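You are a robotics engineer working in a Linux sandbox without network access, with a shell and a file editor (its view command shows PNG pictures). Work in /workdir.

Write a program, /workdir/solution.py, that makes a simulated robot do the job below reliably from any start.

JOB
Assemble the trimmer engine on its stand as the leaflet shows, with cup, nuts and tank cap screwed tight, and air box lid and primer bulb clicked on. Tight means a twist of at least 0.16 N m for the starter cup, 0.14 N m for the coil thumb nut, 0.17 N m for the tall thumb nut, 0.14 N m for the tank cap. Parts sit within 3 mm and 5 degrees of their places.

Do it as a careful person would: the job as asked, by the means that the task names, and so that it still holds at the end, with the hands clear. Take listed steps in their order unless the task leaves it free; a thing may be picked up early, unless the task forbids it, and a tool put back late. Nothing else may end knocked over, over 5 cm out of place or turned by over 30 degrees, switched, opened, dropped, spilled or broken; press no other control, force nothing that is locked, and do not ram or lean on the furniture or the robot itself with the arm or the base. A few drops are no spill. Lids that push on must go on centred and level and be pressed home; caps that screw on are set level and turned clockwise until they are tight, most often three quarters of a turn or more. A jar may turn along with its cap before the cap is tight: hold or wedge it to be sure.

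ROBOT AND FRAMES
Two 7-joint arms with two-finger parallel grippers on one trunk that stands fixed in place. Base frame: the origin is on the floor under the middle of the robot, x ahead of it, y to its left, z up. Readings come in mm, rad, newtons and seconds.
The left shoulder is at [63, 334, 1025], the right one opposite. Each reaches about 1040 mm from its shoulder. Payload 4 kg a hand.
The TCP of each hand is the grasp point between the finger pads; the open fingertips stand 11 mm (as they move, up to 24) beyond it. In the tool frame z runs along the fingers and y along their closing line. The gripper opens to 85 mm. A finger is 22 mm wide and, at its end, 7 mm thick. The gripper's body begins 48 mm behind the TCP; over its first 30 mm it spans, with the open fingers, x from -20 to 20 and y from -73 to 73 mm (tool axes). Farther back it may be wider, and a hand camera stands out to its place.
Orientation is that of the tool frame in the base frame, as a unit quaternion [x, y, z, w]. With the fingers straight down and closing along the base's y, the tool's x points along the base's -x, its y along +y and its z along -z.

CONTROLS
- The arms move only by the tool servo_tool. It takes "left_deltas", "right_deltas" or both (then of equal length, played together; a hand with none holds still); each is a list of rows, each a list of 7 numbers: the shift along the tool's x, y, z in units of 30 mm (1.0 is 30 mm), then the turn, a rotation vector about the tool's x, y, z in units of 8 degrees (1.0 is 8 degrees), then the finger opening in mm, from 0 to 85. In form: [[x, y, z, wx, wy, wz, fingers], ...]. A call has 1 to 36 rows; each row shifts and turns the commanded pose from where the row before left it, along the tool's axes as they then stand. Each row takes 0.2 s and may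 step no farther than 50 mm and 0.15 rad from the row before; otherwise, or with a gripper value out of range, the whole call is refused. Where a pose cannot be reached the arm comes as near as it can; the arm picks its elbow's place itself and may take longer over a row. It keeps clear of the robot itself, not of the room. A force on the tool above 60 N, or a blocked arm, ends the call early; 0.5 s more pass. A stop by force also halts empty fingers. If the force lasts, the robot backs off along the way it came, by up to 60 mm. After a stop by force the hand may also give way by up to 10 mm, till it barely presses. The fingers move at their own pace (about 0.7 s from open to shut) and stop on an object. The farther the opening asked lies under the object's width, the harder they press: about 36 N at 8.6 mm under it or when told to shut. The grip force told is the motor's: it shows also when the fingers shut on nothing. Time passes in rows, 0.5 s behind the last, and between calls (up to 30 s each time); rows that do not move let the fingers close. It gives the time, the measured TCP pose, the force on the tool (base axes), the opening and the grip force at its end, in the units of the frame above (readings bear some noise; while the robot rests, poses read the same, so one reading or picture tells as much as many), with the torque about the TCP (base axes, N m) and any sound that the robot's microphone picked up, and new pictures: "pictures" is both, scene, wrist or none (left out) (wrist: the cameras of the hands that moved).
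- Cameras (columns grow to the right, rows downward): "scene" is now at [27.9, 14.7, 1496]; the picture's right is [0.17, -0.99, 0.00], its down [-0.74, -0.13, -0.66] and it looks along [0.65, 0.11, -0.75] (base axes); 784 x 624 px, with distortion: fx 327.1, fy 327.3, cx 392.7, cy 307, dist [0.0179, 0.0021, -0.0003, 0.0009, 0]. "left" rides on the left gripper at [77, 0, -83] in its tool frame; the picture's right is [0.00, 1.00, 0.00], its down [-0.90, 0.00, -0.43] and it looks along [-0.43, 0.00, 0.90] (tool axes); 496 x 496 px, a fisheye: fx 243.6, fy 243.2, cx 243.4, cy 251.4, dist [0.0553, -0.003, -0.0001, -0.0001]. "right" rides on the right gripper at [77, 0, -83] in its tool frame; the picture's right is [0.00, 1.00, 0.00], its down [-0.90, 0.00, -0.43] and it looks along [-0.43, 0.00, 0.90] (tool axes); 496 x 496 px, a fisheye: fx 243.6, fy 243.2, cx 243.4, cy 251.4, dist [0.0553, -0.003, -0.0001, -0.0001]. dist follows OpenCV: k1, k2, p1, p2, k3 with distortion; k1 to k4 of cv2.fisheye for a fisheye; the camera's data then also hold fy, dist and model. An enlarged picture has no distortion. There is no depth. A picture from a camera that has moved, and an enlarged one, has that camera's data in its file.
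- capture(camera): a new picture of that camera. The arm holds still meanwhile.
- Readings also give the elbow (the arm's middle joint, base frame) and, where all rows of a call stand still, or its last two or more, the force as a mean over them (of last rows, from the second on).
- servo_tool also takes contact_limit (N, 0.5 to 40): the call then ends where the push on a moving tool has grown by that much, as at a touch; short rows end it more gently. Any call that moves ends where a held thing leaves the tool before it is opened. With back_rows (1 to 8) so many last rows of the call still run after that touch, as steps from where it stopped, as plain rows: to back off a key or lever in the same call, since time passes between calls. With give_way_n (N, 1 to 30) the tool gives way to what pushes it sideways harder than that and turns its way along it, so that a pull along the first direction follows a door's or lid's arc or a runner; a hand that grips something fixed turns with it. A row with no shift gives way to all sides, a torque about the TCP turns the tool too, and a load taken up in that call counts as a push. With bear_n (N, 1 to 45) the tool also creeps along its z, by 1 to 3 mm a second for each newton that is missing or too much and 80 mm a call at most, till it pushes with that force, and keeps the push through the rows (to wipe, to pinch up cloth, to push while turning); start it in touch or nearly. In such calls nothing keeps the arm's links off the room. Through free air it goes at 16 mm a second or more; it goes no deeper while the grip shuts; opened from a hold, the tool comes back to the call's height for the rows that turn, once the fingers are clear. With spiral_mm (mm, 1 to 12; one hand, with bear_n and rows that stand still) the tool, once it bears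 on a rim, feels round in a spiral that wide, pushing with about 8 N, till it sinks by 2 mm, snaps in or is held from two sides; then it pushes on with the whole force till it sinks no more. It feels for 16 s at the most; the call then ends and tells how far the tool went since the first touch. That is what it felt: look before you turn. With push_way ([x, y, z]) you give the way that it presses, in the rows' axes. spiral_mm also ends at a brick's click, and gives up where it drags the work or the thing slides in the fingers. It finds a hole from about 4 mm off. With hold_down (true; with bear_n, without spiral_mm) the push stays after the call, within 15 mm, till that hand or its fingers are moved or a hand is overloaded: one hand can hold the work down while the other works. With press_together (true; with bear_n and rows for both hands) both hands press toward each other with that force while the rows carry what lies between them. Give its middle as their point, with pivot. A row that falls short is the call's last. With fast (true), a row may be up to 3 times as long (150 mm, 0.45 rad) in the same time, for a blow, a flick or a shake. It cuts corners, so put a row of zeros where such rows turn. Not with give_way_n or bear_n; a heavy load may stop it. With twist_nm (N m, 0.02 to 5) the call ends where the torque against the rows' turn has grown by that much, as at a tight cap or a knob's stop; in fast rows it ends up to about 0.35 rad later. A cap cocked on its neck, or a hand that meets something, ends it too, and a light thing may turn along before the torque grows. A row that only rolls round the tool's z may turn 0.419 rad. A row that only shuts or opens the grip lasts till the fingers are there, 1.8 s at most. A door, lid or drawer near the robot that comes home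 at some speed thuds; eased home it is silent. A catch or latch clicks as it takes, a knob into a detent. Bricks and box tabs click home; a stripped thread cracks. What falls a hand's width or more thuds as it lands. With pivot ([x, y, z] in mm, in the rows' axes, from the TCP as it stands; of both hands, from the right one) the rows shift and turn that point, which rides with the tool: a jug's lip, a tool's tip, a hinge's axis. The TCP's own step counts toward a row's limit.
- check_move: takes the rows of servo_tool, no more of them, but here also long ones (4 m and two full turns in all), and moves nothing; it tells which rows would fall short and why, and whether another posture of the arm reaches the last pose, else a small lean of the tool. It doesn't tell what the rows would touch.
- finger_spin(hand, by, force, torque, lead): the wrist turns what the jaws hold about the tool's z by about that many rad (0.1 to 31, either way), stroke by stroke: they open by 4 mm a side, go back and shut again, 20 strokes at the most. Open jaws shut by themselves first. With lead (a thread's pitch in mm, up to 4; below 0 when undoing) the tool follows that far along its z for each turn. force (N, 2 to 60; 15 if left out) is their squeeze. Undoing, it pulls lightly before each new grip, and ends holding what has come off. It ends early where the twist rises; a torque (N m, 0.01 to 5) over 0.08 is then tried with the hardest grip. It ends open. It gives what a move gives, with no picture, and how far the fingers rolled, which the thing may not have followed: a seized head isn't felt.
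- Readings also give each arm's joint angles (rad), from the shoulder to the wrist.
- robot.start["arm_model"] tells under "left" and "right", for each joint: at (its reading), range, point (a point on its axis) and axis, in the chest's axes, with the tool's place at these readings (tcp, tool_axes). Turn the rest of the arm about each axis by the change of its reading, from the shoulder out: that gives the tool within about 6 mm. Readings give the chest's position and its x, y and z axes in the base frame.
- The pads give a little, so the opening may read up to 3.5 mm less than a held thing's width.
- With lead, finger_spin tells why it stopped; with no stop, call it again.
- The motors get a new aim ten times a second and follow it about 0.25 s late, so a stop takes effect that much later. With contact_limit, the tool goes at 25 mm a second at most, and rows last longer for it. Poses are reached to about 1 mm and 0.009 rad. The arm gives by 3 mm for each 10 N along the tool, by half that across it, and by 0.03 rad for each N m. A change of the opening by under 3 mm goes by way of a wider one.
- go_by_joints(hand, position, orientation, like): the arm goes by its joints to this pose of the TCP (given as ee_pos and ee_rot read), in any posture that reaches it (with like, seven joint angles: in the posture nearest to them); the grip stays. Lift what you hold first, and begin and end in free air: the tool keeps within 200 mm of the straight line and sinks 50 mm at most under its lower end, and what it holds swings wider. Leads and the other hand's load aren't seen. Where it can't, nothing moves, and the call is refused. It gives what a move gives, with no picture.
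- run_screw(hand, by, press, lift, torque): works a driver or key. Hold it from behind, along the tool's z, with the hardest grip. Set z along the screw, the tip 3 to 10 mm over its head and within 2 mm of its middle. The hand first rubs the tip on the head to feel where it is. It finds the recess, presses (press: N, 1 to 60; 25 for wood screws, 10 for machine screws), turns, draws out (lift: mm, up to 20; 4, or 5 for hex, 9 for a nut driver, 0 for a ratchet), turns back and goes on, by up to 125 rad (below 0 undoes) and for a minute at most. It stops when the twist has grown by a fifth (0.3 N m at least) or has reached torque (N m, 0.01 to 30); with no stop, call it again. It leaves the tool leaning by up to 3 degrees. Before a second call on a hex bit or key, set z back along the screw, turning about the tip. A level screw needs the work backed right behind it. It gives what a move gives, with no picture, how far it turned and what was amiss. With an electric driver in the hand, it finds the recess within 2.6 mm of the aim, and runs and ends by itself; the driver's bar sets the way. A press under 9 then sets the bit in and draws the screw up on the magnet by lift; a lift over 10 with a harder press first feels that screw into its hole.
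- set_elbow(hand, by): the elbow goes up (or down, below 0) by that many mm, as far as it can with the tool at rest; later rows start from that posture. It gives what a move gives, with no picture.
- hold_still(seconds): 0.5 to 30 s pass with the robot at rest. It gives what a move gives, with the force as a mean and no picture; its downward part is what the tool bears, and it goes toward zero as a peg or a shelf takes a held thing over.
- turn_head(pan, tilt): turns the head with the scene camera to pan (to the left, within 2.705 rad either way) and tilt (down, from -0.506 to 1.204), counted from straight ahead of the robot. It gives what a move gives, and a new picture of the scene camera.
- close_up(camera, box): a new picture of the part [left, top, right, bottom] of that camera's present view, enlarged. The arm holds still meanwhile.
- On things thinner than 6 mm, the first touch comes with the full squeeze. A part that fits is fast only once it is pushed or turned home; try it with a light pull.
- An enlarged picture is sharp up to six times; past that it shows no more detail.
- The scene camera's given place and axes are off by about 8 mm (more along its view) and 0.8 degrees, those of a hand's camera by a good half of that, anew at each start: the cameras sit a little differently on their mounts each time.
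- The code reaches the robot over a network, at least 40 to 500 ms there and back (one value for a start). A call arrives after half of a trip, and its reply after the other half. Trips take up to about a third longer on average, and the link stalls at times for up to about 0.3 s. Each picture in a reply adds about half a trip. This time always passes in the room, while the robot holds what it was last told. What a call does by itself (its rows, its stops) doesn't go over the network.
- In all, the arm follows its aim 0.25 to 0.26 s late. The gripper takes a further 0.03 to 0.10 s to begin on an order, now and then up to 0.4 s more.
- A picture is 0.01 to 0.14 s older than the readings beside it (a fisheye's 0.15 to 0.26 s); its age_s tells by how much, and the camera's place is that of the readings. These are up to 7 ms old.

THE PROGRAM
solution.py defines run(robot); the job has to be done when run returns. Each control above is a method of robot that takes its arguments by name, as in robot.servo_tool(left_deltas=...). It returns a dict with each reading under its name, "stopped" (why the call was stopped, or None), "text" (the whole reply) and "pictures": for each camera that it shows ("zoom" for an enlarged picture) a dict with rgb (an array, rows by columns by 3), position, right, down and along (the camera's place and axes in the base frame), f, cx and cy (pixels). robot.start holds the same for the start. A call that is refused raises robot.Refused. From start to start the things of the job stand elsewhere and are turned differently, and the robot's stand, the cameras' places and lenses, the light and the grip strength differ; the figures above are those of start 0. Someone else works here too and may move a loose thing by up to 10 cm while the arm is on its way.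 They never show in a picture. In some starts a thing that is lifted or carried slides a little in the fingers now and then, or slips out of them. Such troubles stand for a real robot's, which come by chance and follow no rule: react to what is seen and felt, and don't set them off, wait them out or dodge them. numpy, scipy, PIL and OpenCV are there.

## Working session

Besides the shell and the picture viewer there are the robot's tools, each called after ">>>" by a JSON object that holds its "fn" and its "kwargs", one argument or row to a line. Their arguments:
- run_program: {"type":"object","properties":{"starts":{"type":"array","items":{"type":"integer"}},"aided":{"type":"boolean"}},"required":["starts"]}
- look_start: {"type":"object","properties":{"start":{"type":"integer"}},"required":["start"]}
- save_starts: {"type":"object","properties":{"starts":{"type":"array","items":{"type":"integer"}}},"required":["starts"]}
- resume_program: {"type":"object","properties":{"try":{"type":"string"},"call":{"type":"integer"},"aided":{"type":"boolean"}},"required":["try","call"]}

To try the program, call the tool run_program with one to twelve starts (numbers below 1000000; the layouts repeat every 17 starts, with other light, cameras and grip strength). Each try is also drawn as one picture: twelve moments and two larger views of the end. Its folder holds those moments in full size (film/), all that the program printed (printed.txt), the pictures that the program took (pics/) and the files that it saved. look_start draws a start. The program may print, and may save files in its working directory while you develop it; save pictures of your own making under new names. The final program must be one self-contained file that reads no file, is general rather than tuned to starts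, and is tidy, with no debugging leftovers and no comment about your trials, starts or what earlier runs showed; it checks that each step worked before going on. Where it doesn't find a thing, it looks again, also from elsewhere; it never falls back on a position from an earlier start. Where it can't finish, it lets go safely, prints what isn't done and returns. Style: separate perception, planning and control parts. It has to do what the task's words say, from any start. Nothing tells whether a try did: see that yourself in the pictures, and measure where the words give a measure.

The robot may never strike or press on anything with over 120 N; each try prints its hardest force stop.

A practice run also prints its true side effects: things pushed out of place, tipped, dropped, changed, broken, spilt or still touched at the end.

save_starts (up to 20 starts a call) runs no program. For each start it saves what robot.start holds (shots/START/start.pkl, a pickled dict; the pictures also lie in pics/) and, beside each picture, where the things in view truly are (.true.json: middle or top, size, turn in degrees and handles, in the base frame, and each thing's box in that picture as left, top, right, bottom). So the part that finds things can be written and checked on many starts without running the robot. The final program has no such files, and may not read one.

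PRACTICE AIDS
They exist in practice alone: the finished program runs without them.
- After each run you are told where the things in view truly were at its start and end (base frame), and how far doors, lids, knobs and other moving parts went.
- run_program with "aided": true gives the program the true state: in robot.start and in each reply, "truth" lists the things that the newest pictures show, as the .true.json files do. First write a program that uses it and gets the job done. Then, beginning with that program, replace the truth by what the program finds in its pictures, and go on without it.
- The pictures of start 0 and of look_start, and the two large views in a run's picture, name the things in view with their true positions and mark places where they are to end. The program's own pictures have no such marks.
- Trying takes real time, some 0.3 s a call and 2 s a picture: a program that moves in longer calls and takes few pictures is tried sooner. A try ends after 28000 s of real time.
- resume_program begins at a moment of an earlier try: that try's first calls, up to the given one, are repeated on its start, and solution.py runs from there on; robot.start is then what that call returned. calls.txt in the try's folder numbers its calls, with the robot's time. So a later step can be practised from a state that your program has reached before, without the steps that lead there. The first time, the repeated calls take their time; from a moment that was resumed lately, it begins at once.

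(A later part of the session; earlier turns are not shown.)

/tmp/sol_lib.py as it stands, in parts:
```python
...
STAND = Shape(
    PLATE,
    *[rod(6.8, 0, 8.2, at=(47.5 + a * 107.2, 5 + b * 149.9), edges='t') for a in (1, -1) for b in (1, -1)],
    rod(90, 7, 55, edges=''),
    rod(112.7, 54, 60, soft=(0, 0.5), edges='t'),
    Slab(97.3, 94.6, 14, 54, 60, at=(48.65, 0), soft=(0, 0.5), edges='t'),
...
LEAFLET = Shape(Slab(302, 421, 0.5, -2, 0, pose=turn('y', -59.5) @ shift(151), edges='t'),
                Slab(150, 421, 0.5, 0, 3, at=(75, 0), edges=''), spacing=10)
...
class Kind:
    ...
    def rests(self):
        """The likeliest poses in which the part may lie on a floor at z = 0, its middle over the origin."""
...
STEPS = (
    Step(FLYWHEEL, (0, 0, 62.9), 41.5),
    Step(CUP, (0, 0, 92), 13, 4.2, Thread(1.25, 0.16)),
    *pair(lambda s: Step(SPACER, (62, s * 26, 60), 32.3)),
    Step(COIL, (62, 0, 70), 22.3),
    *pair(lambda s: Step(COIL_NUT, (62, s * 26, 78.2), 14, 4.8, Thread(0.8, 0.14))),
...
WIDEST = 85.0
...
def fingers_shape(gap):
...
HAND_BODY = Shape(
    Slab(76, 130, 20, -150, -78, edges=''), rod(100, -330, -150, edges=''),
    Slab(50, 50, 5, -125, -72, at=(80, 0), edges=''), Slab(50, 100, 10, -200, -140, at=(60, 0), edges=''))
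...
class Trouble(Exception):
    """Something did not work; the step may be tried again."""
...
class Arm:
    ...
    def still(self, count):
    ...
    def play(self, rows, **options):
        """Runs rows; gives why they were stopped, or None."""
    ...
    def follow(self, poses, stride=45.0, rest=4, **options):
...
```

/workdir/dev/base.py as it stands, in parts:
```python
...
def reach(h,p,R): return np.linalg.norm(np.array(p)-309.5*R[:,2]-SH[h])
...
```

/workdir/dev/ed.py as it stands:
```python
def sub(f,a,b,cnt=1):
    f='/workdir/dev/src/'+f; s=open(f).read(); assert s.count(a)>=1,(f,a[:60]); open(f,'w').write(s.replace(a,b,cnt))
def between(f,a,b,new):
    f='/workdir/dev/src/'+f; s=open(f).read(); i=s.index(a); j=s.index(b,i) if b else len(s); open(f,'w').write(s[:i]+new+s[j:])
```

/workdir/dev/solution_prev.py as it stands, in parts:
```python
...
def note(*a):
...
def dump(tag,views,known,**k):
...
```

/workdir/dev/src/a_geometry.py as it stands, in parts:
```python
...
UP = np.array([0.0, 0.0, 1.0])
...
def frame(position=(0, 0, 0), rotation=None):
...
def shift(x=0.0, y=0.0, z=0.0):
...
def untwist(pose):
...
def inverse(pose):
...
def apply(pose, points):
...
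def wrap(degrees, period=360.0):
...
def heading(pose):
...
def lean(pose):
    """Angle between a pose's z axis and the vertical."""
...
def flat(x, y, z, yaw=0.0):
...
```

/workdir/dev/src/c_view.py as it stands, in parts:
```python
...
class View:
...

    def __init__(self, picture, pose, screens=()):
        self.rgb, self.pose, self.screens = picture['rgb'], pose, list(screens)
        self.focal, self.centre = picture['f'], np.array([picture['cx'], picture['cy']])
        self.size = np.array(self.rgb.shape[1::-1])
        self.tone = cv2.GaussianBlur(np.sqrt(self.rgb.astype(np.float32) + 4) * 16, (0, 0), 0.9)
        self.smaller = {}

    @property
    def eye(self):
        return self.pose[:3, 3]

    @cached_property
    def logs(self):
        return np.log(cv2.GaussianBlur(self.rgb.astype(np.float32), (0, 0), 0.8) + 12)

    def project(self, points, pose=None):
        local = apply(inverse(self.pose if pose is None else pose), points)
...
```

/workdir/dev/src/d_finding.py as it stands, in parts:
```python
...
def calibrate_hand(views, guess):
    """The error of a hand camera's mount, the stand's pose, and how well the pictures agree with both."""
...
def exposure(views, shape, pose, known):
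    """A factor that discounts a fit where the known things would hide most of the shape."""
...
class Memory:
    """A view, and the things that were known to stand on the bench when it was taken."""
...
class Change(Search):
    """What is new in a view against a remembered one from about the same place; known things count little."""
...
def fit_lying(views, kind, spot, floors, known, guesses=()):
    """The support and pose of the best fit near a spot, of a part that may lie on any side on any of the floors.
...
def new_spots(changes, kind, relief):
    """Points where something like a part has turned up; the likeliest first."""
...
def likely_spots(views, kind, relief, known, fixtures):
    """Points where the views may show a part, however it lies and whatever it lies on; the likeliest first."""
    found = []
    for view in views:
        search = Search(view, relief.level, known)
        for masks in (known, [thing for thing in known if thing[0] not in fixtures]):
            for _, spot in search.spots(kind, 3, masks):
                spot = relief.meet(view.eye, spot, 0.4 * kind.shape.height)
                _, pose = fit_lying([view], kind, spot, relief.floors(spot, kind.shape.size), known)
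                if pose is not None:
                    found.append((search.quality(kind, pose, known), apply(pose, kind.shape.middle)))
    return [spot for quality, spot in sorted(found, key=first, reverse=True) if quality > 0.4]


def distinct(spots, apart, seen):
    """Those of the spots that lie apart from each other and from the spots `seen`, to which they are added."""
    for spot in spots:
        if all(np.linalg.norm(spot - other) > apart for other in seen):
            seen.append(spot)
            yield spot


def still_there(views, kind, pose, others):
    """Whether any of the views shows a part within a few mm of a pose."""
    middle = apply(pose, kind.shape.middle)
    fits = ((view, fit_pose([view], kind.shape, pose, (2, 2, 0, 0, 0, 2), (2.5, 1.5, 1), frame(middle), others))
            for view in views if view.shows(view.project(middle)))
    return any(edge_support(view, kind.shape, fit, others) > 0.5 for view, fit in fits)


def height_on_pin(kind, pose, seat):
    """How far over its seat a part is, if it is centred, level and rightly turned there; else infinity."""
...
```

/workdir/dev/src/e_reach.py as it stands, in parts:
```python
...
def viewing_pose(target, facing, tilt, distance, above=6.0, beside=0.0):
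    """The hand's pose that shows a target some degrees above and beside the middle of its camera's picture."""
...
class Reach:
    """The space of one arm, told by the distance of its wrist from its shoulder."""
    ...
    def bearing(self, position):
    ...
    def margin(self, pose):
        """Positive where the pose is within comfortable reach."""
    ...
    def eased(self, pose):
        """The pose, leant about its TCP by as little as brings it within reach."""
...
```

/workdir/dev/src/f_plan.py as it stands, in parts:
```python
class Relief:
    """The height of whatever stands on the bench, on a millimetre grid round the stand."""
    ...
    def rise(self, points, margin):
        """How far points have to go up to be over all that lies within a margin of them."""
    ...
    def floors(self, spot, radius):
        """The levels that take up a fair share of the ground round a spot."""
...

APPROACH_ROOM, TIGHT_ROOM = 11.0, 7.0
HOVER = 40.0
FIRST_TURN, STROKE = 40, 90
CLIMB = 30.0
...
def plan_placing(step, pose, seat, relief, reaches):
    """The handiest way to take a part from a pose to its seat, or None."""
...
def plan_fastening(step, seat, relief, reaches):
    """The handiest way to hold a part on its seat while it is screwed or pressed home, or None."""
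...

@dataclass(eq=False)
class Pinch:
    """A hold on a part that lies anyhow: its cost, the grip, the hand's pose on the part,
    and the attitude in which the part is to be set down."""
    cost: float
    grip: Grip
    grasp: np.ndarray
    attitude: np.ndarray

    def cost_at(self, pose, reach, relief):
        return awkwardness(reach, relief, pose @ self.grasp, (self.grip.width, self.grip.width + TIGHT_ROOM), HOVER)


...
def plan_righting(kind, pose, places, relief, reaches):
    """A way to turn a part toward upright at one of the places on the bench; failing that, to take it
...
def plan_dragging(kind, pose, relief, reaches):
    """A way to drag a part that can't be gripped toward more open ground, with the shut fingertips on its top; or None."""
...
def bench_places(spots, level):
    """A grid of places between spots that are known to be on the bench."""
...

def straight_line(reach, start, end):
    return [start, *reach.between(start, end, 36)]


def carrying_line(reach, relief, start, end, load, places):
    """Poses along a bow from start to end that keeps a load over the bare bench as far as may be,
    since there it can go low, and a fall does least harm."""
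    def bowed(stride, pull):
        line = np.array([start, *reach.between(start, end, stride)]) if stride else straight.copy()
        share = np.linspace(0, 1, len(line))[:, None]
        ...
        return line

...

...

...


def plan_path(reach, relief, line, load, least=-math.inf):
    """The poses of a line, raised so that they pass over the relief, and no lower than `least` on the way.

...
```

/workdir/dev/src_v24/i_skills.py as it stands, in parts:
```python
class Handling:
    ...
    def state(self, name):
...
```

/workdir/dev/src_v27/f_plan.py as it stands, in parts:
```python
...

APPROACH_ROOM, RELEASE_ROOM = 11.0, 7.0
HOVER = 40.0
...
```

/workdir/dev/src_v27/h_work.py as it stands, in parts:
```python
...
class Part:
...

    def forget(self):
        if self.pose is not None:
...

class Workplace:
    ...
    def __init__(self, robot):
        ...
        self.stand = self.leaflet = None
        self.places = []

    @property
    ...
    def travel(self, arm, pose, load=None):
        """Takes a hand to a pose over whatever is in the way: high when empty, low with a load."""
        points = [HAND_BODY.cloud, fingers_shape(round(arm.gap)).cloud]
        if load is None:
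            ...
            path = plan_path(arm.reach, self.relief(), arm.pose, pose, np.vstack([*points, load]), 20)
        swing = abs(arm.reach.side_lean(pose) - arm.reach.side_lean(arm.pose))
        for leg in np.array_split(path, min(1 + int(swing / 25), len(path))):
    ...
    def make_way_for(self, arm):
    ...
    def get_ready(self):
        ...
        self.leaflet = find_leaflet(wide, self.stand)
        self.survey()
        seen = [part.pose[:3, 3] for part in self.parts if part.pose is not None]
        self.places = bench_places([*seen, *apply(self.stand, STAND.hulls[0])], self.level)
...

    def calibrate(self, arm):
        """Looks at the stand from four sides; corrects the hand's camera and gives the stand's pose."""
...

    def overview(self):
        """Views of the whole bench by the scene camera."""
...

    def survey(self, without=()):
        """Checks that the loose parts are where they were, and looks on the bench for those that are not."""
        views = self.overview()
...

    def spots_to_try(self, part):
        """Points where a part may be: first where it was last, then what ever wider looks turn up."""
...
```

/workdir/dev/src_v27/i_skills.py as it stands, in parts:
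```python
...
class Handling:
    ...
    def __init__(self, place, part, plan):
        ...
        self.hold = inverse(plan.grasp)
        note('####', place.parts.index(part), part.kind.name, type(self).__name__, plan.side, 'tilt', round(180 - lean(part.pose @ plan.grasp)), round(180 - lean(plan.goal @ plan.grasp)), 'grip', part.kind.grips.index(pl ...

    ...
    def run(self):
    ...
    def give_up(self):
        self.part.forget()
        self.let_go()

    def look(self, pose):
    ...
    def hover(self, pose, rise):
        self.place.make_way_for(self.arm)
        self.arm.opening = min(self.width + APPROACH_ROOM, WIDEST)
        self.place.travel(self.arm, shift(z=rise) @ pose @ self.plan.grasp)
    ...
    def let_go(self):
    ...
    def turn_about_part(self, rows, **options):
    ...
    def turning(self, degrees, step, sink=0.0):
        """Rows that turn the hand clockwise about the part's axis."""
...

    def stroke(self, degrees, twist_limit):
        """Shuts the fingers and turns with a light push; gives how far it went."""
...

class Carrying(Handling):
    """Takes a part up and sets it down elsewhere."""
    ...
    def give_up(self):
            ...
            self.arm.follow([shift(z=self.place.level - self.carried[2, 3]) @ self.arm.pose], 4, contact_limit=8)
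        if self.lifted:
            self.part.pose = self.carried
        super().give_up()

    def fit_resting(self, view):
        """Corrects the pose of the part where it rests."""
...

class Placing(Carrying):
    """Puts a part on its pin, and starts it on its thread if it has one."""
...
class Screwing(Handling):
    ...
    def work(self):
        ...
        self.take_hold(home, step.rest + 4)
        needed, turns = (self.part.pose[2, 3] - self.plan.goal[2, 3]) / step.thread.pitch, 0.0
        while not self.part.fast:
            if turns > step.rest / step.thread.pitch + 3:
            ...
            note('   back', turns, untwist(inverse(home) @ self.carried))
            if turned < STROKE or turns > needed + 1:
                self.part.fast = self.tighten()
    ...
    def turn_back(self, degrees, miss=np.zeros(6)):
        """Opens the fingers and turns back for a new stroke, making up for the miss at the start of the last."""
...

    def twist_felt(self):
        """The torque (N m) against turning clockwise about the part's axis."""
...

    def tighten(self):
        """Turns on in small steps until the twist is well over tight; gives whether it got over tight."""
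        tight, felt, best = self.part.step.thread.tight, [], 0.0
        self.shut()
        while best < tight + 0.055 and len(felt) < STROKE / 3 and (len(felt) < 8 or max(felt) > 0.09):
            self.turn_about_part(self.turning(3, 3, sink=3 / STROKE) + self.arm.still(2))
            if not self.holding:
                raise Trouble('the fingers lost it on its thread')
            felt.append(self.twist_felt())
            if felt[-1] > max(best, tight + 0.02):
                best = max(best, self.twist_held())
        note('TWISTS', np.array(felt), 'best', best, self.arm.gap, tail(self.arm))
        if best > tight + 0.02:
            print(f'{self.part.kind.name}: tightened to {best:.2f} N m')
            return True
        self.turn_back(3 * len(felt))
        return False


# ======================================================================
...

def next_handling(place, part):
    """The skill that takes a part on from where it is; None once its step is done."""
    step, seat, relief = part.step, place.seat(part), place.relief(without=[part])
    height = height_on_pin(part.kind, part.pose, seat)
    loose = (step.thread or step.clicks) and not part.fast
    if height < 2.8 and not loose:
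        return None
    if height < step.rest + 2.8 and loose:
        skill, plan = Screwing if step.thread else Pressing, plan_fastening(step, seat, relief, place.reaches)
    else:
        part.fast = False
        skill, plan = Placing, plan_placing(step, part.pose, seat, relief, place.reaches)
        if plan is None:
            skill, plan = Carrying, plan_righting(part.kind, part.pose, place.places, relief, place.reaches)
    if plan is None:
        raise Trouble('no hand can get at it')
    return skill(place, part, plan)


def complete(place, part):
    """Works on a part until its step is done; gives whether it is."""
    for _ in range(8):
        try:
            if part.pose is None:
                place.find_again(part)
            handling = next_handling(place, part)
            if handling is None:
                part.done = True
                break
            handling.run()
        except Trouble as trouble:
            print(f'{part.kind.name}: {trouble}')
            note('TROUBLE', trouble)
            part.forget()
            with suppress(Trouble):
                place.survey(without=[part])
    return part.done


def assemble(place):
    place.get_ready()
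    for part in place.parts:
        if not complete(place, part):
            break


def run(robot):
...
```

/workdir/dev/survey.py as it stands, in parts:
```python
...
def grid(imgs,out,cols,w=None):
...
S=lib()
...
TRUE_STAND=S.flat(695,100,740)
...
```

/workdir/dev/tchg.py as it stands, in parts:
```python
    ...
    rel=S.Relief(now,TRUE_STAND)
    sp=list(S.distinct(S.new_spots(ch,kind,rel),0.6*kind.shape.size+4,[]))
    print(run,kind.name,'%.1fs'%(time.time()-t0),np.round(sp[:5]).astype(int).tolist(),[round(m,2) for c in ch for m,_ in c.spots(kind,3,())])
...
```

```bash
cd /workdir/dev; python3 - <<'EOF'
from ed import *
f='f_plan.py'
between(f,'def carrying_line(','def plan_path(','''def bowed(line, pull):
    """A line of poses with its middle pulled aside."""
    line, share = np.array(line), np.linspace(0, 1, len(line))[:, None]
    line[:, :2, 3] += 4 * share * (1 - share) * pull
    return line


def strides(line):
    return np.linalg.norm(np.diff(line[:, :2, 3], axis=0), axis=1)


def carrying_line(reach, relief, start, end, load, places):
    """Poses along a bow from start to end that keeps a load over the bare bench as far as may be:
    there it can go low, and a fall does least harm."""
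    straight, load = [start, *reach.between(start, end, 15)], load[::1 + len(load) // 150]
    bench, span = np.array([*places, start[:3, 3], end[:3, 3]])[:, :2], np.linalg.norm((end - start)[:2, 3])

    def cost(pull):
        line = bowed(straight, pull)
        points = load @ line[:, :3, :3].transpose(0, 2, 1) + line[:, None, :3, 3]
        heights = relief.heights(points.reshape(-1, 3), 12).reshape(len(line), -1).max(axis=1) - relief.level
        outside = np.maximum(bench.min(axis=0) - line[:, :2, 3], line[:, :2, 3] - bench.max(axis=0)).max(axis=1)
        beyond = np.array([-reach.margin(pose) for pose in line])
        return strides(line) @ (1 + 0.08 * heights + outside.clip(0) + 0.3 * beyond.clip(0))[1:]

    pull = min(span * (np.indices((11, 11)).reshape(2, -1).T / 10 - 0.5), key=cost)
    stride = 20 * (span + 1) / (strides(bowed(straight, pull)).sum() + 1)
    return list(bowed([start, *reach.between(start, end, stride)], pull))


''')
between(f,'def straight_line(','def bowed(','')

f='h_work.py'
between(f,'@dataclass(eq=False)\nclass Part','    @property\n    def kind','''@dataclass(eq=False)
class Part:
    """A part of the kit: its step, its pose (None: not known), the point where it was last, the points where
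    taking it up has failed, whether it is screwed tight or clicked on, and whether its step is done."""
    step: Step
    pose: np.ndarray = None
    last_seen: np.ndarray = None
    misses: tuple = ()
    fast: bool = False
    done: bool = False

''')
sub(f,'''    def forget(self):''','''    def misses_at(self, pose):
        middle = apply(pose, self.kind.shape.middle)
        return sum(np.linalg.norm(middle - miss) < 8 for miss in self.misses)

    def forget(self):''')
sub(f,'''        self.places = []
''','''        self.places, self.memories, self.lookouts = [], [], []
''')
between(f,'        points = [HAND_BODY.cloud, fingers_shape(round(arm.gap)).cloud]','        swing = abs(','''        relief, hand = self.relief(), [HAND_BODY.cloud, fingers_shape(round(arm.gap)).cloud]
        if load is None:
            far = np.linalg.norm((pose[:3, 3] - arm.position)[:2]) > 60
            path = plan_path(arm.reach, relief, [arm.pose, *arm.reach.between(arm.pose, pose, 36)],
                             np.vstack([*hand, fingers_shape(round(arm.opening)).cloud]), self.level + 110 * far)
        else:
            line = carrying_line(arm.reach, relief, arm.pose, pose, load, self.places)
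            path = plan_path(arm.reach, relief, line, np.vstack([*hand, load]))
''')
sub(f,'''        self.survey()
        seen = [part''','''        self.remember(self.survey())
        for _, _, memory in self.lookouts:
            memory.things = self.things()
        seen = [part''')
between(f,'    def calibrate(self, arm):','    def overview(self)','''    def look_at_stand(self, arm, pose):
        self.make_way_for(arm)
        arm.opening = WIDEST
        self.travel(arm, pose)
        arm.play(arm.still(2))
        return arm.look(apply(self.stand, (30, 0, 50)), 175)

    def calibrate(self, arm):
        """Looks at the stand from four sides; corrects the hand's camera and gives the stand's pose."""
        target = apply(self.stand, (30, 0, 50))
        for farther in (0, 30, -15):
            poses = [arm.reach.eased(viewing_pose(target, arm.reach.bearing(target) + aside, tilt, distance + farther))
                     for aside, tilt, distance in ((0, 24, 270), (-55, 44, 255), (0, 30, 215), (55, 44, 255))]
            views = [self.look_at_stand(arm, pose) for pose in poses]
            error, stand, support = calibrate_hand(views, self.stand)
            note('calibrated', arm.side, untwist(error), stand[:3, 3], heading(stand), support)
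            if support > 0.5:
                arm.mount = arm.mount @ error
                self.lookouts += [(arm, pose, Memory(view, [])) for pose, view in zip(poses, views)]
                return stand
        raise Trouble(f'the {arm.side} camera does not make out the stand')

''')
sub(f,'''    def survey(self, without=()):
        """Checks that the loose parts are where they were, and looks on the bench for those that are not."""''',
'''    def remember(self, views):
        self.memories = [Memory(view, self.things()) for view in views]

    def survey(self, without=()):
        """Checks that the loose parts are where they were, and looks on the bench for those that are not.
        Gives the views that it took."""''')
sub(f,'''            if pose is not None:
                part.pose = pose

    def look_round''','''            if pose is not None:
                part.pose = pose
        return views

    def look_round''')
between(f,'    def spots_to_try(',None,'''    def spots_to_try(self, part, changes):
        """Points where a part may be: where something new shows, where it was last, then what ever wider
        looks turn up. What these show to be new is added to `changes`."""
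        kind, relief, seat = part.kind, self.relief(), apply(self.seat(part), part.kind.shape.middle)

        def spots_in(views):
            return likely_spots(views, kind, relief, self.things(), (STAND, LEAFLET))[:4]

        overview = [change.view for change in changes]
        if part.last_seen is not None and np.linalg.norm((part.last_seen - seat)[:2]) < 20:
            yield seat
        yield from new_spots(changes, kind, relief)[:6]
        if part.last_seen is not None:
            under = np.array([*part.last_seen[:2], relief.heights(part.last_seen[None])[0] + 8])
            yield under
            for arm, pose, memory in self.lookouts:
                if relief.rise(apply(pose, fingers_shape(WIDEST).cloud), 12) < -15:
                    changes.append(Change(memory, self.look_at_stand(arm, pose), self.level, self.things()))
            yield from new_spots(changes[len(overview):], kind, relief)[:12]
            yield from spots_in(self.look_round(under, 150, 280))
        yield from spots_in(overview)
        for y, x in product((0, -260, 260, -480, 480), (110, -90)):
            yield from spots_in(self.look_round(apply(self.stand, (x, y, 20)), 180, 300))

    def examine(self, part, spot, changes):
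        """Looks closely at a spot; gives how surely the part lies there, and its pose."""
        kind, seat, known = part.kind, self.seat(part), self.things()
        if self.leaflet is not None and LEAFLET.distance(apply(inverse(self.leaflet), [spot]))[0] < 12:
            return 0.0, None
        views = self.look_round(spot, 1.3 * kind.shape.size + 26, 190 + kind.shape.size)
        on_pin = [shift(z=z) @ seat for z in np.arange(0, part.step.entry, 4)]
        support, pose = fit_lying(views, kind, spot, self.relief().floors(spot, kind.shape.size), known,
                                  on_pin if np.linalg.norm((spot - seat[:3, 3])[:2]) < 30 else ())
        dump('fit', views=views, spot=spot, kind=kind.name, known=known, pose=pose)
        twins = [other.pose for other in self.parts if other.kind is kind and other.pose is not None]
        if pose is None or any(np.linalg.norm((pose - twin)[:3, 3]) < kind.shape.size for twin in twins):
            return 0.0, None
        news = max(change.share(kind.shape, pose) for change in changes)
        note('tried', spot.round(), support, 'exp', exposure(views, kind.shape, pose, known), 'news', news, apply(pose, kind.shape.middle), round(lean(pose)))
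        return support * exposure(views, kind.shape, pose, known) + 0.2 * news - 0.08 * part.misses_at(pose), pose

    def find_again(self, part):
        """Looks for a part that has been moved, has fallen or sits in doubt, and takes its pose.

        The smaller it is, the better a fit has to be; the longer the search takes, the less.
        """
        size, views = part.kind.shape.size, self.survey(without=[part])
        changes = [Change(memory, view, self.level, self.things()) for memory, view in zip(self.memories, views)]
        best, sure = (0.0, None), 0.66 + 1.8 / size
        for count, spot in enumerate(distinct(self.spots_to_try(part, changes), 4 + 0.6 * size)):
            with suppress(Trouble):
                best = max(best, self.examine(part, spot, changes), key=first)
            if best[0] > sure - min(0.015 * count, 0.12):
                break
        if best[0] < sure - 0.2:
            raise Trouble('it is not to be seen')
        part.pose = best[1]
''')
between('d_finding.py','def distinct(','def still_there','''def distinct(spots, apart):
    """Those of the spots that lie apart from all before them."""
    seen = []
    for spot in spots:
        if all(np.linalg.norm(spot - other) > apart for other in seen):
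            seen.append(spot)
            yield spot


''')

f='i_skills.py'
sub(f,'RELEASE_ROOM','TIGHT_ROOM',9)
sub(f,"'grip', part.kind.grips.index(plan.grip),","'grip', plan.grip.width, 'to', plan.goal[:3, 3].round(), round(lean(plan.goal)),")
sub(f,'min(self.width + APPROACH_ROOM, WIDEST)','min(self.width + self.plan.room, WIDEST)')
between(f,'    def stroke(self','class Carrying','''    def stroke(self, degrees, twist_limit, step=8.5):
        """Shuts the fingers and turns with a light push until the twist reaches a limit; gives how far it went."""
        arm, before = self.arm, self.arm.pose
        arm.opening = 0.0
        rows = arm.still(1) + self.turning(degrees, step, sink=degrees / STROKE)
        stopped = self.turn_about_part(rows, twist_nm=twist_limit)
        state(self, 'stroke %.2f' % twist_limit)
        if not self.holding:
            raise Trouble('the fingers lost it on its thread')
        return min(wrap(heading(before) - heading(arm.pose)), degrees - 1) if stopped else degrees


''')
sub(f,'''        if self.lifted:
            self.part.pose = self.carried
        super().give_up()''','''        if self.lifted:
            self.part.pose = self.carried
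        else:
            self.part.misses += (apply(self.origin, self.shape.middle),)
        super().give_up()''')
sub(f,'''class Placing(Carrying):''','''class Dragging(Handling):
    """Drags a part with the fingertips on its top."""

    def work(self):
        arm, pose = self.arm, self.part.pose
        self.hover(pose, HOVER)
        arm.follow([shift(z=5) @ pose @ self.plan.grasp], 15, rest=2)
        arm.follow([shift(z=-3) @ pose @ self.plan.grasp], 2, rest=1, contact_limit=3)
        state(self, 'touch')
        arm.follow([frame((self.plan.goal - pose)[:3, 3] - 0.7 * UP) @ arm.pose], 5, rest=1, contact_limit=12)
        state(self, 'dragged')
        self.give_up()


class Placing(Carrying):''')
between(f,'            if turned < STROKE or turns > needed + 1:','        self.let_go()','''            if turned < STROKE:
                self.part.fast = self.tighten()
''')
sub(f,'''        needed, turns = (self.part.pose[2, 3] - self.plan.goal[2, 3]) / step.thread.pitch, 0.0
''','''        turns = 0.0
''')
between(f,'    def twist_felt(self)','\n\n# =====','''    def tighten(self):
        """Turns on slowly until the twist is well over tight; gives whether it is tight.

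        A weak grip slips before that. Then the twist is measured in a brisk stroke, and since the arm
        backs off from such a stop, a last stroke goes on with all that the grip bears.
        """
        tight = self.part.step.thread.tight
        reached = 1.6 * tight
        if self.stroke(SLOW_STROKE, reached, step=2.2) == SLOW_STROKE:
            self.turn_back(SLOW_STROKE)
            reached = tight + 0.02
            turned = self.stroke(STROKE, reached)
            self.turn_back(turned)
            if turned == STROKE:
                return False
            self.stroke(STROKE, 3 * tight)
        print(f'{self.part.kind.name}: tightened to {reached:.2f} N m or more')
        return True
''')
sub('f_plan.py','FIRST_TURN, STROKE = 40, 90','FIRST_TURN, SLOW_STROKE, STROKE = 40, 60, 90')
between(f,'def next_handling(','def assemble(','''def next_handling(place, part):
    """The skill that takes a part on from where it is, or None if no hand can get at it."""
    step, seat, relief, reaches = part.step, place.seat(part), place.relief(without=[part]), place.reaches
    if height_on_pin(part.kind, part.pose, seat) < step.rest + 2.8 and (step.thread or step.clicks) and not part.fast:
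        options = [(Screwing if step.thread else Pressing, lambda: plan_fastening(step, seat, relief, reaches))]
    else:
        part.fast = False
        options = [(Placing, lambda: plan_placing(step, part.pose, seat, relief, reaches)),
                   (Carrying, lambda: plan_righting(part.kind, part.pose, place.places, relief, reaches)),
                   (Dragging, lambda: plan_dragging(part.kind, part.pose, relief, reaches))]
        if part.misses_at(part.pose) == 2:
            part.misses += (apply(part.pose, part.kind.shape.middle),)
            options.reverse()
    for skill, planner in options:
        plan = planner()
        if plan is not None:
            return skill(place, part, plan)
    return None


def complete(place, part):
    """Works on a part until its step is done; gives whether it is."""
    step = part.step
    for _ in range(14):
        if part.pose is None:
            place.find_again(part)
        if height_on_pin(part.kind, part.pose, place.seat(part)) < 2.8 and (part.fast or not (step.thread or step.clicks)):
            part.done = True
            break
        handling = next_handling(place, part)
        if handling is None:
            raise Trouble('no hand can get at it')
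        try:
            handling.run()
        except Trouble as trouble:
            print(f'{part.kind.name}: {trouble}')
            note('TROUBLE', trouble)
            part.forget()
    return part.done


''')
sub(f,'''    for part in place.parts:
        if not complete(place, part):
            break''','''    for part in place.parts:
        if not complete(place, part):
            break
        place.remember(place.survey())''')
sub('c_view.py','XXXX','XXXX') if 0 else None
EOF
sed -i 's/,0.6\*kind.shape.size+4,\[\]))/,0.6*kind.shape.size+4))/' tchg.py; python3 tchg.py
cat > tpath.py <<'EOF'
from survey import *
import time,sys
lay=pickle.load(open('layouts.pkl','rb'))
reaches={'left':S.Reach((60,330,1025)),'right':S.Reach((60,-330,1025))}
ims=[]
for s in map(int,sys.argv[1:]):
  lf,P=lay[s]; P=list(P); places=S.bench_places([*[p[:3,3] for p in P],*S.apply(TRUE_STAND,S.STAND.hulls[0])],740)
  rel=S.Relief([(S.STAND,TRUE_STAND),(S.LEAFLET,lf)]+[(x.kind.shape,p) for x,p in zip(S.STEPS,P)],TRUE_STAND)
  im=np.dstack([np.clip((rel.grids[0]-740)*1.5+40*(rel.grids[0]>741),0,255).astype(np.uint8)]*3).copy(); o=[]
  for i,st in enumerate(S.STEPS):
    things=[(S.STAND,TRUE_STAND),(S.LEAFLET,lf)]+[(x.kind.shape,p) for j,(x,p) in enumerate(zip(S.STEPS,P)) if j!=i]
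    rel=S.Relief(things,TRUE_STAND); pl=S.plan_placing(st,P[i],TRUE_STAND@S.shift(*st.seat),rel,reaches); t1=time.time()
    a,b=S.shift(z=10)@P[i]@pl.grasp,S.shift(z=st.entry+12)@pl.goal@pl.grasp
    load=S.apply(S.inverse(pl.grasp),st.kind.shape.cloud); r=reaches[pl.side]
    line=S.carrying_line(r,rel,a,b,load,places)
    path=S.plan_path(r,rel,line,np.vstack([S.HAND_BODY.cloud,S.fingers_shape(round(pl.grip.width)).cloud,load]))
    pts=np.array([(p@S.inverse(pl.grasp))[:3,3] for p in path])
    for u,v in zip(pts,pts[1:]): cv2.line(im,tuple((u[:2]-rel.corner).astype(int)),tuple((v[:2]-rel.corner).astype(int)),(0,255,0) if v[2]<760 else (255,200,0) if v[2]<790 else (255,0,0),2)
    o.append('%d/%d %.0f'%((pts[:,2]<760).sum(),len(pts),min(map(r.margin,path)))); P[i]=pl.goal
  print(s,'%.1fs'%(time.time()-t1),o)
  ims.append(np.ascontiguousarray(im[300:1400,200:750].transpose(1,0,2)[::-1,::-1]))
grid(ims,'m.png',2,w=900)
EOF
python3 tpath.py 0 1 2 5
```

```text
027_start19 flywheel 1.5s [[595, 257, 751], [553, 290, 751], [619, 312, 750], [574, 200, 751]] [0.55, 0.3, 0.17, 0.5, 0.35, 0.19]
    [[589.0, 262.0, 759.0]]
027_start19 tank cap 1.2s [[867, 389, 747], [847, 434, 747], [806, 439, 747], [743, -45, 754], [752, -13, 817]] [0.11, 0.07, 0.07, 0.24, 0.22, 0.17, 0.25, 0.22, 0.16]
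    []
027_start22 coil spacer 1.2s [[579, 321, 744], [576, 330, 744], [542, 383, 744], [588, 316, 743], [703, 53, 803]] [0.09, 0.07, 0.03, 0.51, 0.28, 0.23, 0.61, 0.38, 0.38]
    [[574.0, 319.0, 745.0], [607.0, -9.0, 745.0]]
029_start18 coil spacer 1.4s [[738, 95, 804], [620, 202, 743], [747, 96, 803], [723, 92, 804], [616, 211, 744]] [0.41, 0.17, 0.17, 0.23, 0.16, 0.14]
    [[735.0, 96.0, 805.0], [757.0, 126.0, 805.0]]
029_start18 coil spacer 1.4s [[580, 255, 743], [572, 261, 743], [570, 247, 743]] [0.44, 0.29, 0.26, 0.55, 0.42, 0.36]
    [[577.0, 253.0, 745.0], [757.0, 126.0, 805.0]]
027_start18 fuel tank 1.4s [[734, 494, 766], [663, 102, 845], [854, 592, 766], [727, -8, 807], [631, -67, 766]] [0.05, 0.04, 0.06, 0.05, 0.04, 0.37, 0.06, 0.04]
    [[748.0, 501.0, 773.0]]
027_start20 starter cup 1.3s [[585, 315, 746], [582, 338, 746], [597, 296, 746], [697, 56, 805]] [0.04, 0.69, 0.24, 0.21, 0.72, 0.24, 0.22]
    [[586.0, 314.0, 748.0]]
0 0.4s ['1/19 60', '2/14 38', '0/16 23', '1/13 55', '6/18 29', '5/19 19', '6/18 23', '6/16 38', '1/10 26', '3/15 25', '11/17 43', '3/20 80', '1/21 46', '6/18 70', '5/19 -1', '14/25 30', '8/37 16', '14/23 16']
1 0.3s ['2/18 49', '2/13 47', '2/17 23', '3/22 27', '1/20 11', '10/20 19', '0/15 23', '7/18 39', '3/11 31', '10/17 25', '7/20 34', '10/14 75', '1/23 32', '7/19 74', '3/20 -3', '14/25 27', '20/34 4', '16/24 24']
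2 0.4s ['1/18 51', '4/14 38', '1/16 23', '6/17 34', '0/19 18', '5/19 19', '6/16 21', '9/14 39', '4/10 26', '7/16 25', '13/23 43', '4/15 65', '2/20 21', '2/22 68', '0/16 49', '17/28 9', '21/35 7', '19/27 16']
5 0.3s ['1/18 51', '4/15 37', '5/16 23', '0/13 47', '6/19 10', '4/18 19', '3/14 23', '4/17 42', '2/8 26', '6/15 25', '17/24 43', '10/15 40', '0/23 50', '7/17 65', '6/20 12', '3/28 -2', '11/32 -3', '14/22 16']
```

View /workdir/dev/m.png

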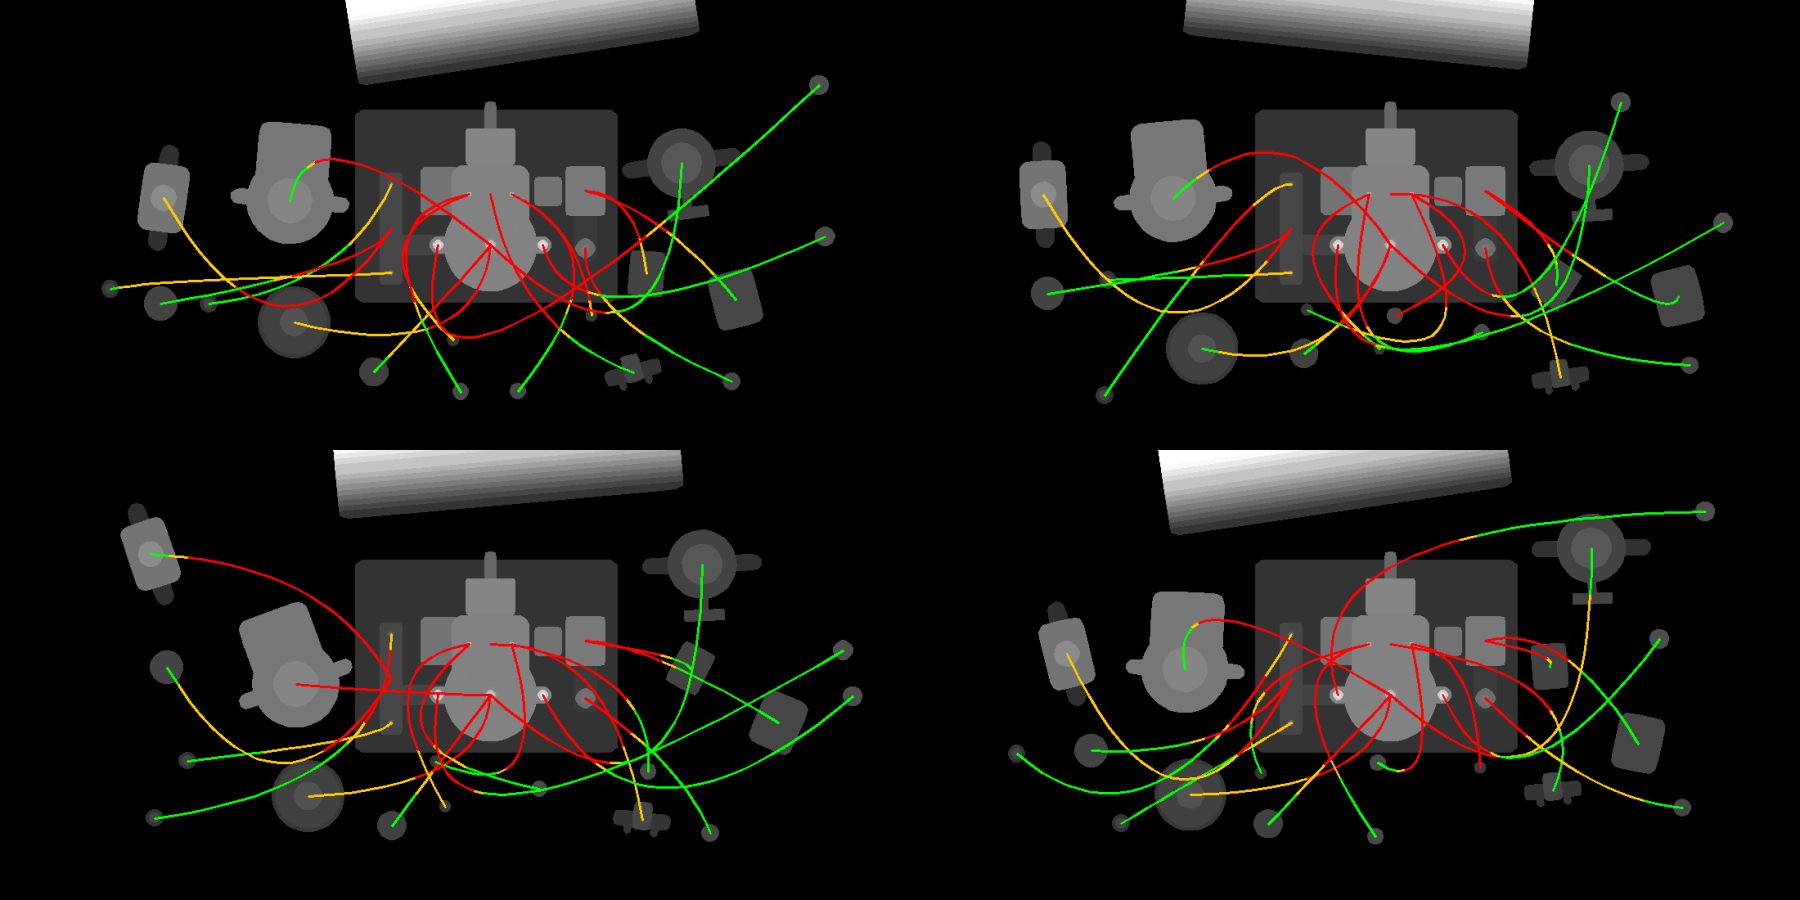

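```bash
cd /workdir/dev; python3 - <<'EOF'
from ed import *
sub('f_plan.py','(1 + 0.08 * heights + outside','(1 + 3 * (heights > 2) + 0.015 * heights + outside')
EOF
python3 tpath.py 0 1 2 5; cat > tright.py <<'EOF'
from survey import *
import time,sys
from multiprocessing import Pool
lay=pickle.load(open('layouts.pkl','rb'))
reaches={'left':S.Reach((60,330,1025)),'right':S.Reach((60,-330,1025))}
def job(a):
    i,r=a; rng=np.random.default_rng(int(sys.argv[1])+100*i+r)
    kind=S.STEPS[i].kind; rest=kind.rests[r]; o=[];t0=time.time()
    for trial in range(3):
        lf,P=lay[rng.integers(17)]; places=[S.apply(p,x.kind.shape.middle*(1,1,0)) for p,x in zip(P,S.STEPS)]
        P=[TRUE_STAND@S.shift(*x.seat) if j<i else p for j,(x,p) in enumerate(zip(S.STEPS,P))]
        things=[(S.STAND,TRUE_STAND),(S.LEAFLET,lf)]+[(x.kind.shape,p) for j,(x,p) in enumerate(zip(S.STEPS,P)) if j!=i]
        rel=S.Relief(things,TRUE_STAND); bp=S.bench_places([*places,*S.apply(TRUE_STAND,S.STAND.hulls[0])],740)
        pose=S.flat(*places[i],rng.uniform(0,360))@rest; s=''
        for n in range(5):
            pl=S.plan_righting(kind,pose,bp,rel,reaches)
            if pl is None: s+='NONE' if S.plan_dragging(kind,pose,rel,reaches) is None else 'DRAG'; break
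            a,b=pose@pl.grasp,pl.goal@pl.grasp
            tl=lambda h: np.degrees(np.arctan2(h[2,0],-h[2,2]))
            s+='%s%d>%d(%d) '%(pl.side[0],tl(a),tl(b),S.lean(pl.goal)); pose=pl.goal
            if S.lean(pose)<35: break
        o.append(s)
    return '%s %d %.0fs '%(kind.name[-10:],round(S.lean(rest)),(time.time()-t0)/3)+' | '.join(o)
jobs=[(i,r) for i in [1,2,4,5,7,8,9,10,12,13,16] for r,rest in enumerate(S.STEPS[i].kind.rests) if S.lean(rest)>1]
with Pool(4) as p:
    for l in p.imap(job,jobs): print(l,flush=True)
EOF
nproc; OMP_NUM_THREADS=1 OPENBLAS_NUM_THREADS=1 timeout 560 python3 tright.py 1
```

```text
0 0.4s ['2/18 58', '2/14 38', '1/13 23', '1/13 55', '6/18 29', '7/16 19', '6/15 23', '9/16 38', '4/10 25', '6/15 25', '5/16 43', '20/24 45', '1/21 46', '10/18 65', '0/16 49', '0/17 36', '23/36 -19', '10/21 16']
1 0.3s ['2/17 50', '4/13 47', '1/13 23', '0/13 34', '9/23 29', '10/20 19', '0/11 23', '11/20 39', '3/11 31', '8/17 25', '7/20 34', '7/14 74', '1/23 32', '7/19 74', '0/17 49', '1/17 36', '20/34 4', '10/19 29']
2 0.4s ['1/18 51', '6/14 38', '5/14 20', '0/12 34', '7/18 29', '0/13 19', '8/17 13', '9/15 39', '4/10 26', '9/16 25', '13/23 43', '9/15 62', '7/19 21', '2/22 68', '0/16 49', '11/23 38', '20/34 1', '12/22 16']
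5 0.4s ['4/17 51', '5/15 37', '3/16 22', '6/14 32', '10/20 29', '7/16 19', '0/11 23', '4/17 42', '1/8 26', '6/15 25', '17/24 43', '10/15 40', '2/16 53', '7/17 65', '0/16 49', '7/21 38', '14/29 2', '7/18 16']
2
tarter cup 180 23s l-36>42(102) l-29>36(35) r12>29(17)  | l-24>54(101) r-29>37(35) r12>29(17)  | l-30>48(102) r12>12(102) r-17>48(35) r36>36(34) 
tarter cup 90 12s l36>-18(35) l6>-11(17)  | l-24>30(35) r24>6(17)  | l-12>42(35) r12>29(17) 
oil spacer 90 4s r30>-32(27)  | l30>-32(27)  | l30>-32(27) 
ition coil 180 6s r-29>48(102) l11>11(102) l-36>44(21)  | DRAG | r-29>48(102) l11>11(102) l-36>44(21) 
ition coil 125 4s l11>11(125) l11>11(125) l11>11(125) l11>11(125) l11>11(125)  | l11>11(125) l11>11(125) l11>11(125) l11>11(125) l11>11(125)  | r11>11(125) r11>11(125) r11>11(125) r11>11(125) r11>11(125) 
ition coil 90 2s l12>12(90) r-36>32(21)  | r-30>38(21)  | r36>-32(21) 
ition coil 90 4s DRAG | DRAG | DRAG
ition coil 90 3s DRAG | DRAG | DRAG
 thumb nut 180 21s l-29>48(102) r12>12(102) r-36>53(12)  | l-30>48(102) r11>11(102) r-36>53(12)  | l-29>48(102) r11>11(102) r-30>59(12) 
 thumb nut 76 9s r29>-33(12)  | l-18>45(12)  | r30>-33(12) 
 thumb nut 90 7s l42>-35(12)  | l-30>47(12)  | l-24>53(12) 
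rimer bulb 90 7s r-36>28(25)  | l30>-34(25)  | l30>-34(25) 
rimer bulb 180 23s r-30>48(102) l-30>46(25)  | l48>-29(102) r-29>46(25)  | r-36>42(102) r-36>40(25) 
air filter 180 4s r-18>59(102) l-30>38(33)  | r-29>48(102) l-30>38(33)  | l42>-36(101) r-18>50(33) 
air filter 90 1s l42>-14(33)  | l24>-32(33)  | r36>-20(33) 
air filter 90 1s r36>-20(33)  | r-5>50(33)  | l30>-26(33) 
ir box lid 180 7s r-30>48(102) l5>5(102) l-24>42(35) l-12>5(17)  | l42>-36(102) l36>-30(35) l18>-17(0)  | r-29>48(102) l-12>54(35) r-11>23(0) 
ir box lid 90 3s r36>-18(35) r11>-5(17)  | r24>-30(35) l30>12(17)  | r-24>30(35) l12>29(17) 
ir box lid 90 2s r24>-30(35) r30>-5(0)  | l42>-12(35) l18>0(17)  | r24>-30(35) r11>-5(17) 
ir box lid 90 3s DRAG | DRAG | DRAG
ir box lid 90 3s DRAG | DRAG | DRAG
tank mount 111 2s l-29>51(29)  | l-29>51(29)  | l-29>51(29) 
tank mount 90 7s l-24>36(29)  | l12>12(90) r48>-12(29)  | l30>-30(29) 
tank mount 180 19s l-36>42(101) l-30>42(29)  | l42>-36(102) l42>-30(29)  | l-36>42(102) l-30>42(29) 
fuel tank 90 5s l41>-35(12)  | DRAG | DRAG
fuel tank 133 4s DRAG | DRAG | DRAG
fuel tank 180 3s l42>-36(102) r60>-29(12)  | l-36>42(102) l54>-35(12)  | l48>-29(102) r54>-35(12) 
fuel tank 145 6s DRAG | DRAG | DRAG
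fuel tank 145 5s DRAG | DRAG | DRAG
tank cap 180 10s l-36>42(102) l-30>39(32)  | l48>-30(102) l42>-27(32)  | l48>-29(102) l35>-34(32) 
tank cap 90 7s l-24>33(32)  | l-17>39(32)  | l24>-33(32) 
 thumb nut 180 11s r47>-29(102) l-36>54(11)  | l54>-24(102) r-29>60(11)  | r42>-36(101) r-36>54(11) 
 thumb nut 73 8s r-6>55(11)  | r-18>42(11)  | r36>-31(5) 
 thumb nut 90 10s r12>12(90) r-30>48(11)  | r-23>54(11)  | r12>12(90) l54>-30(5) 
```

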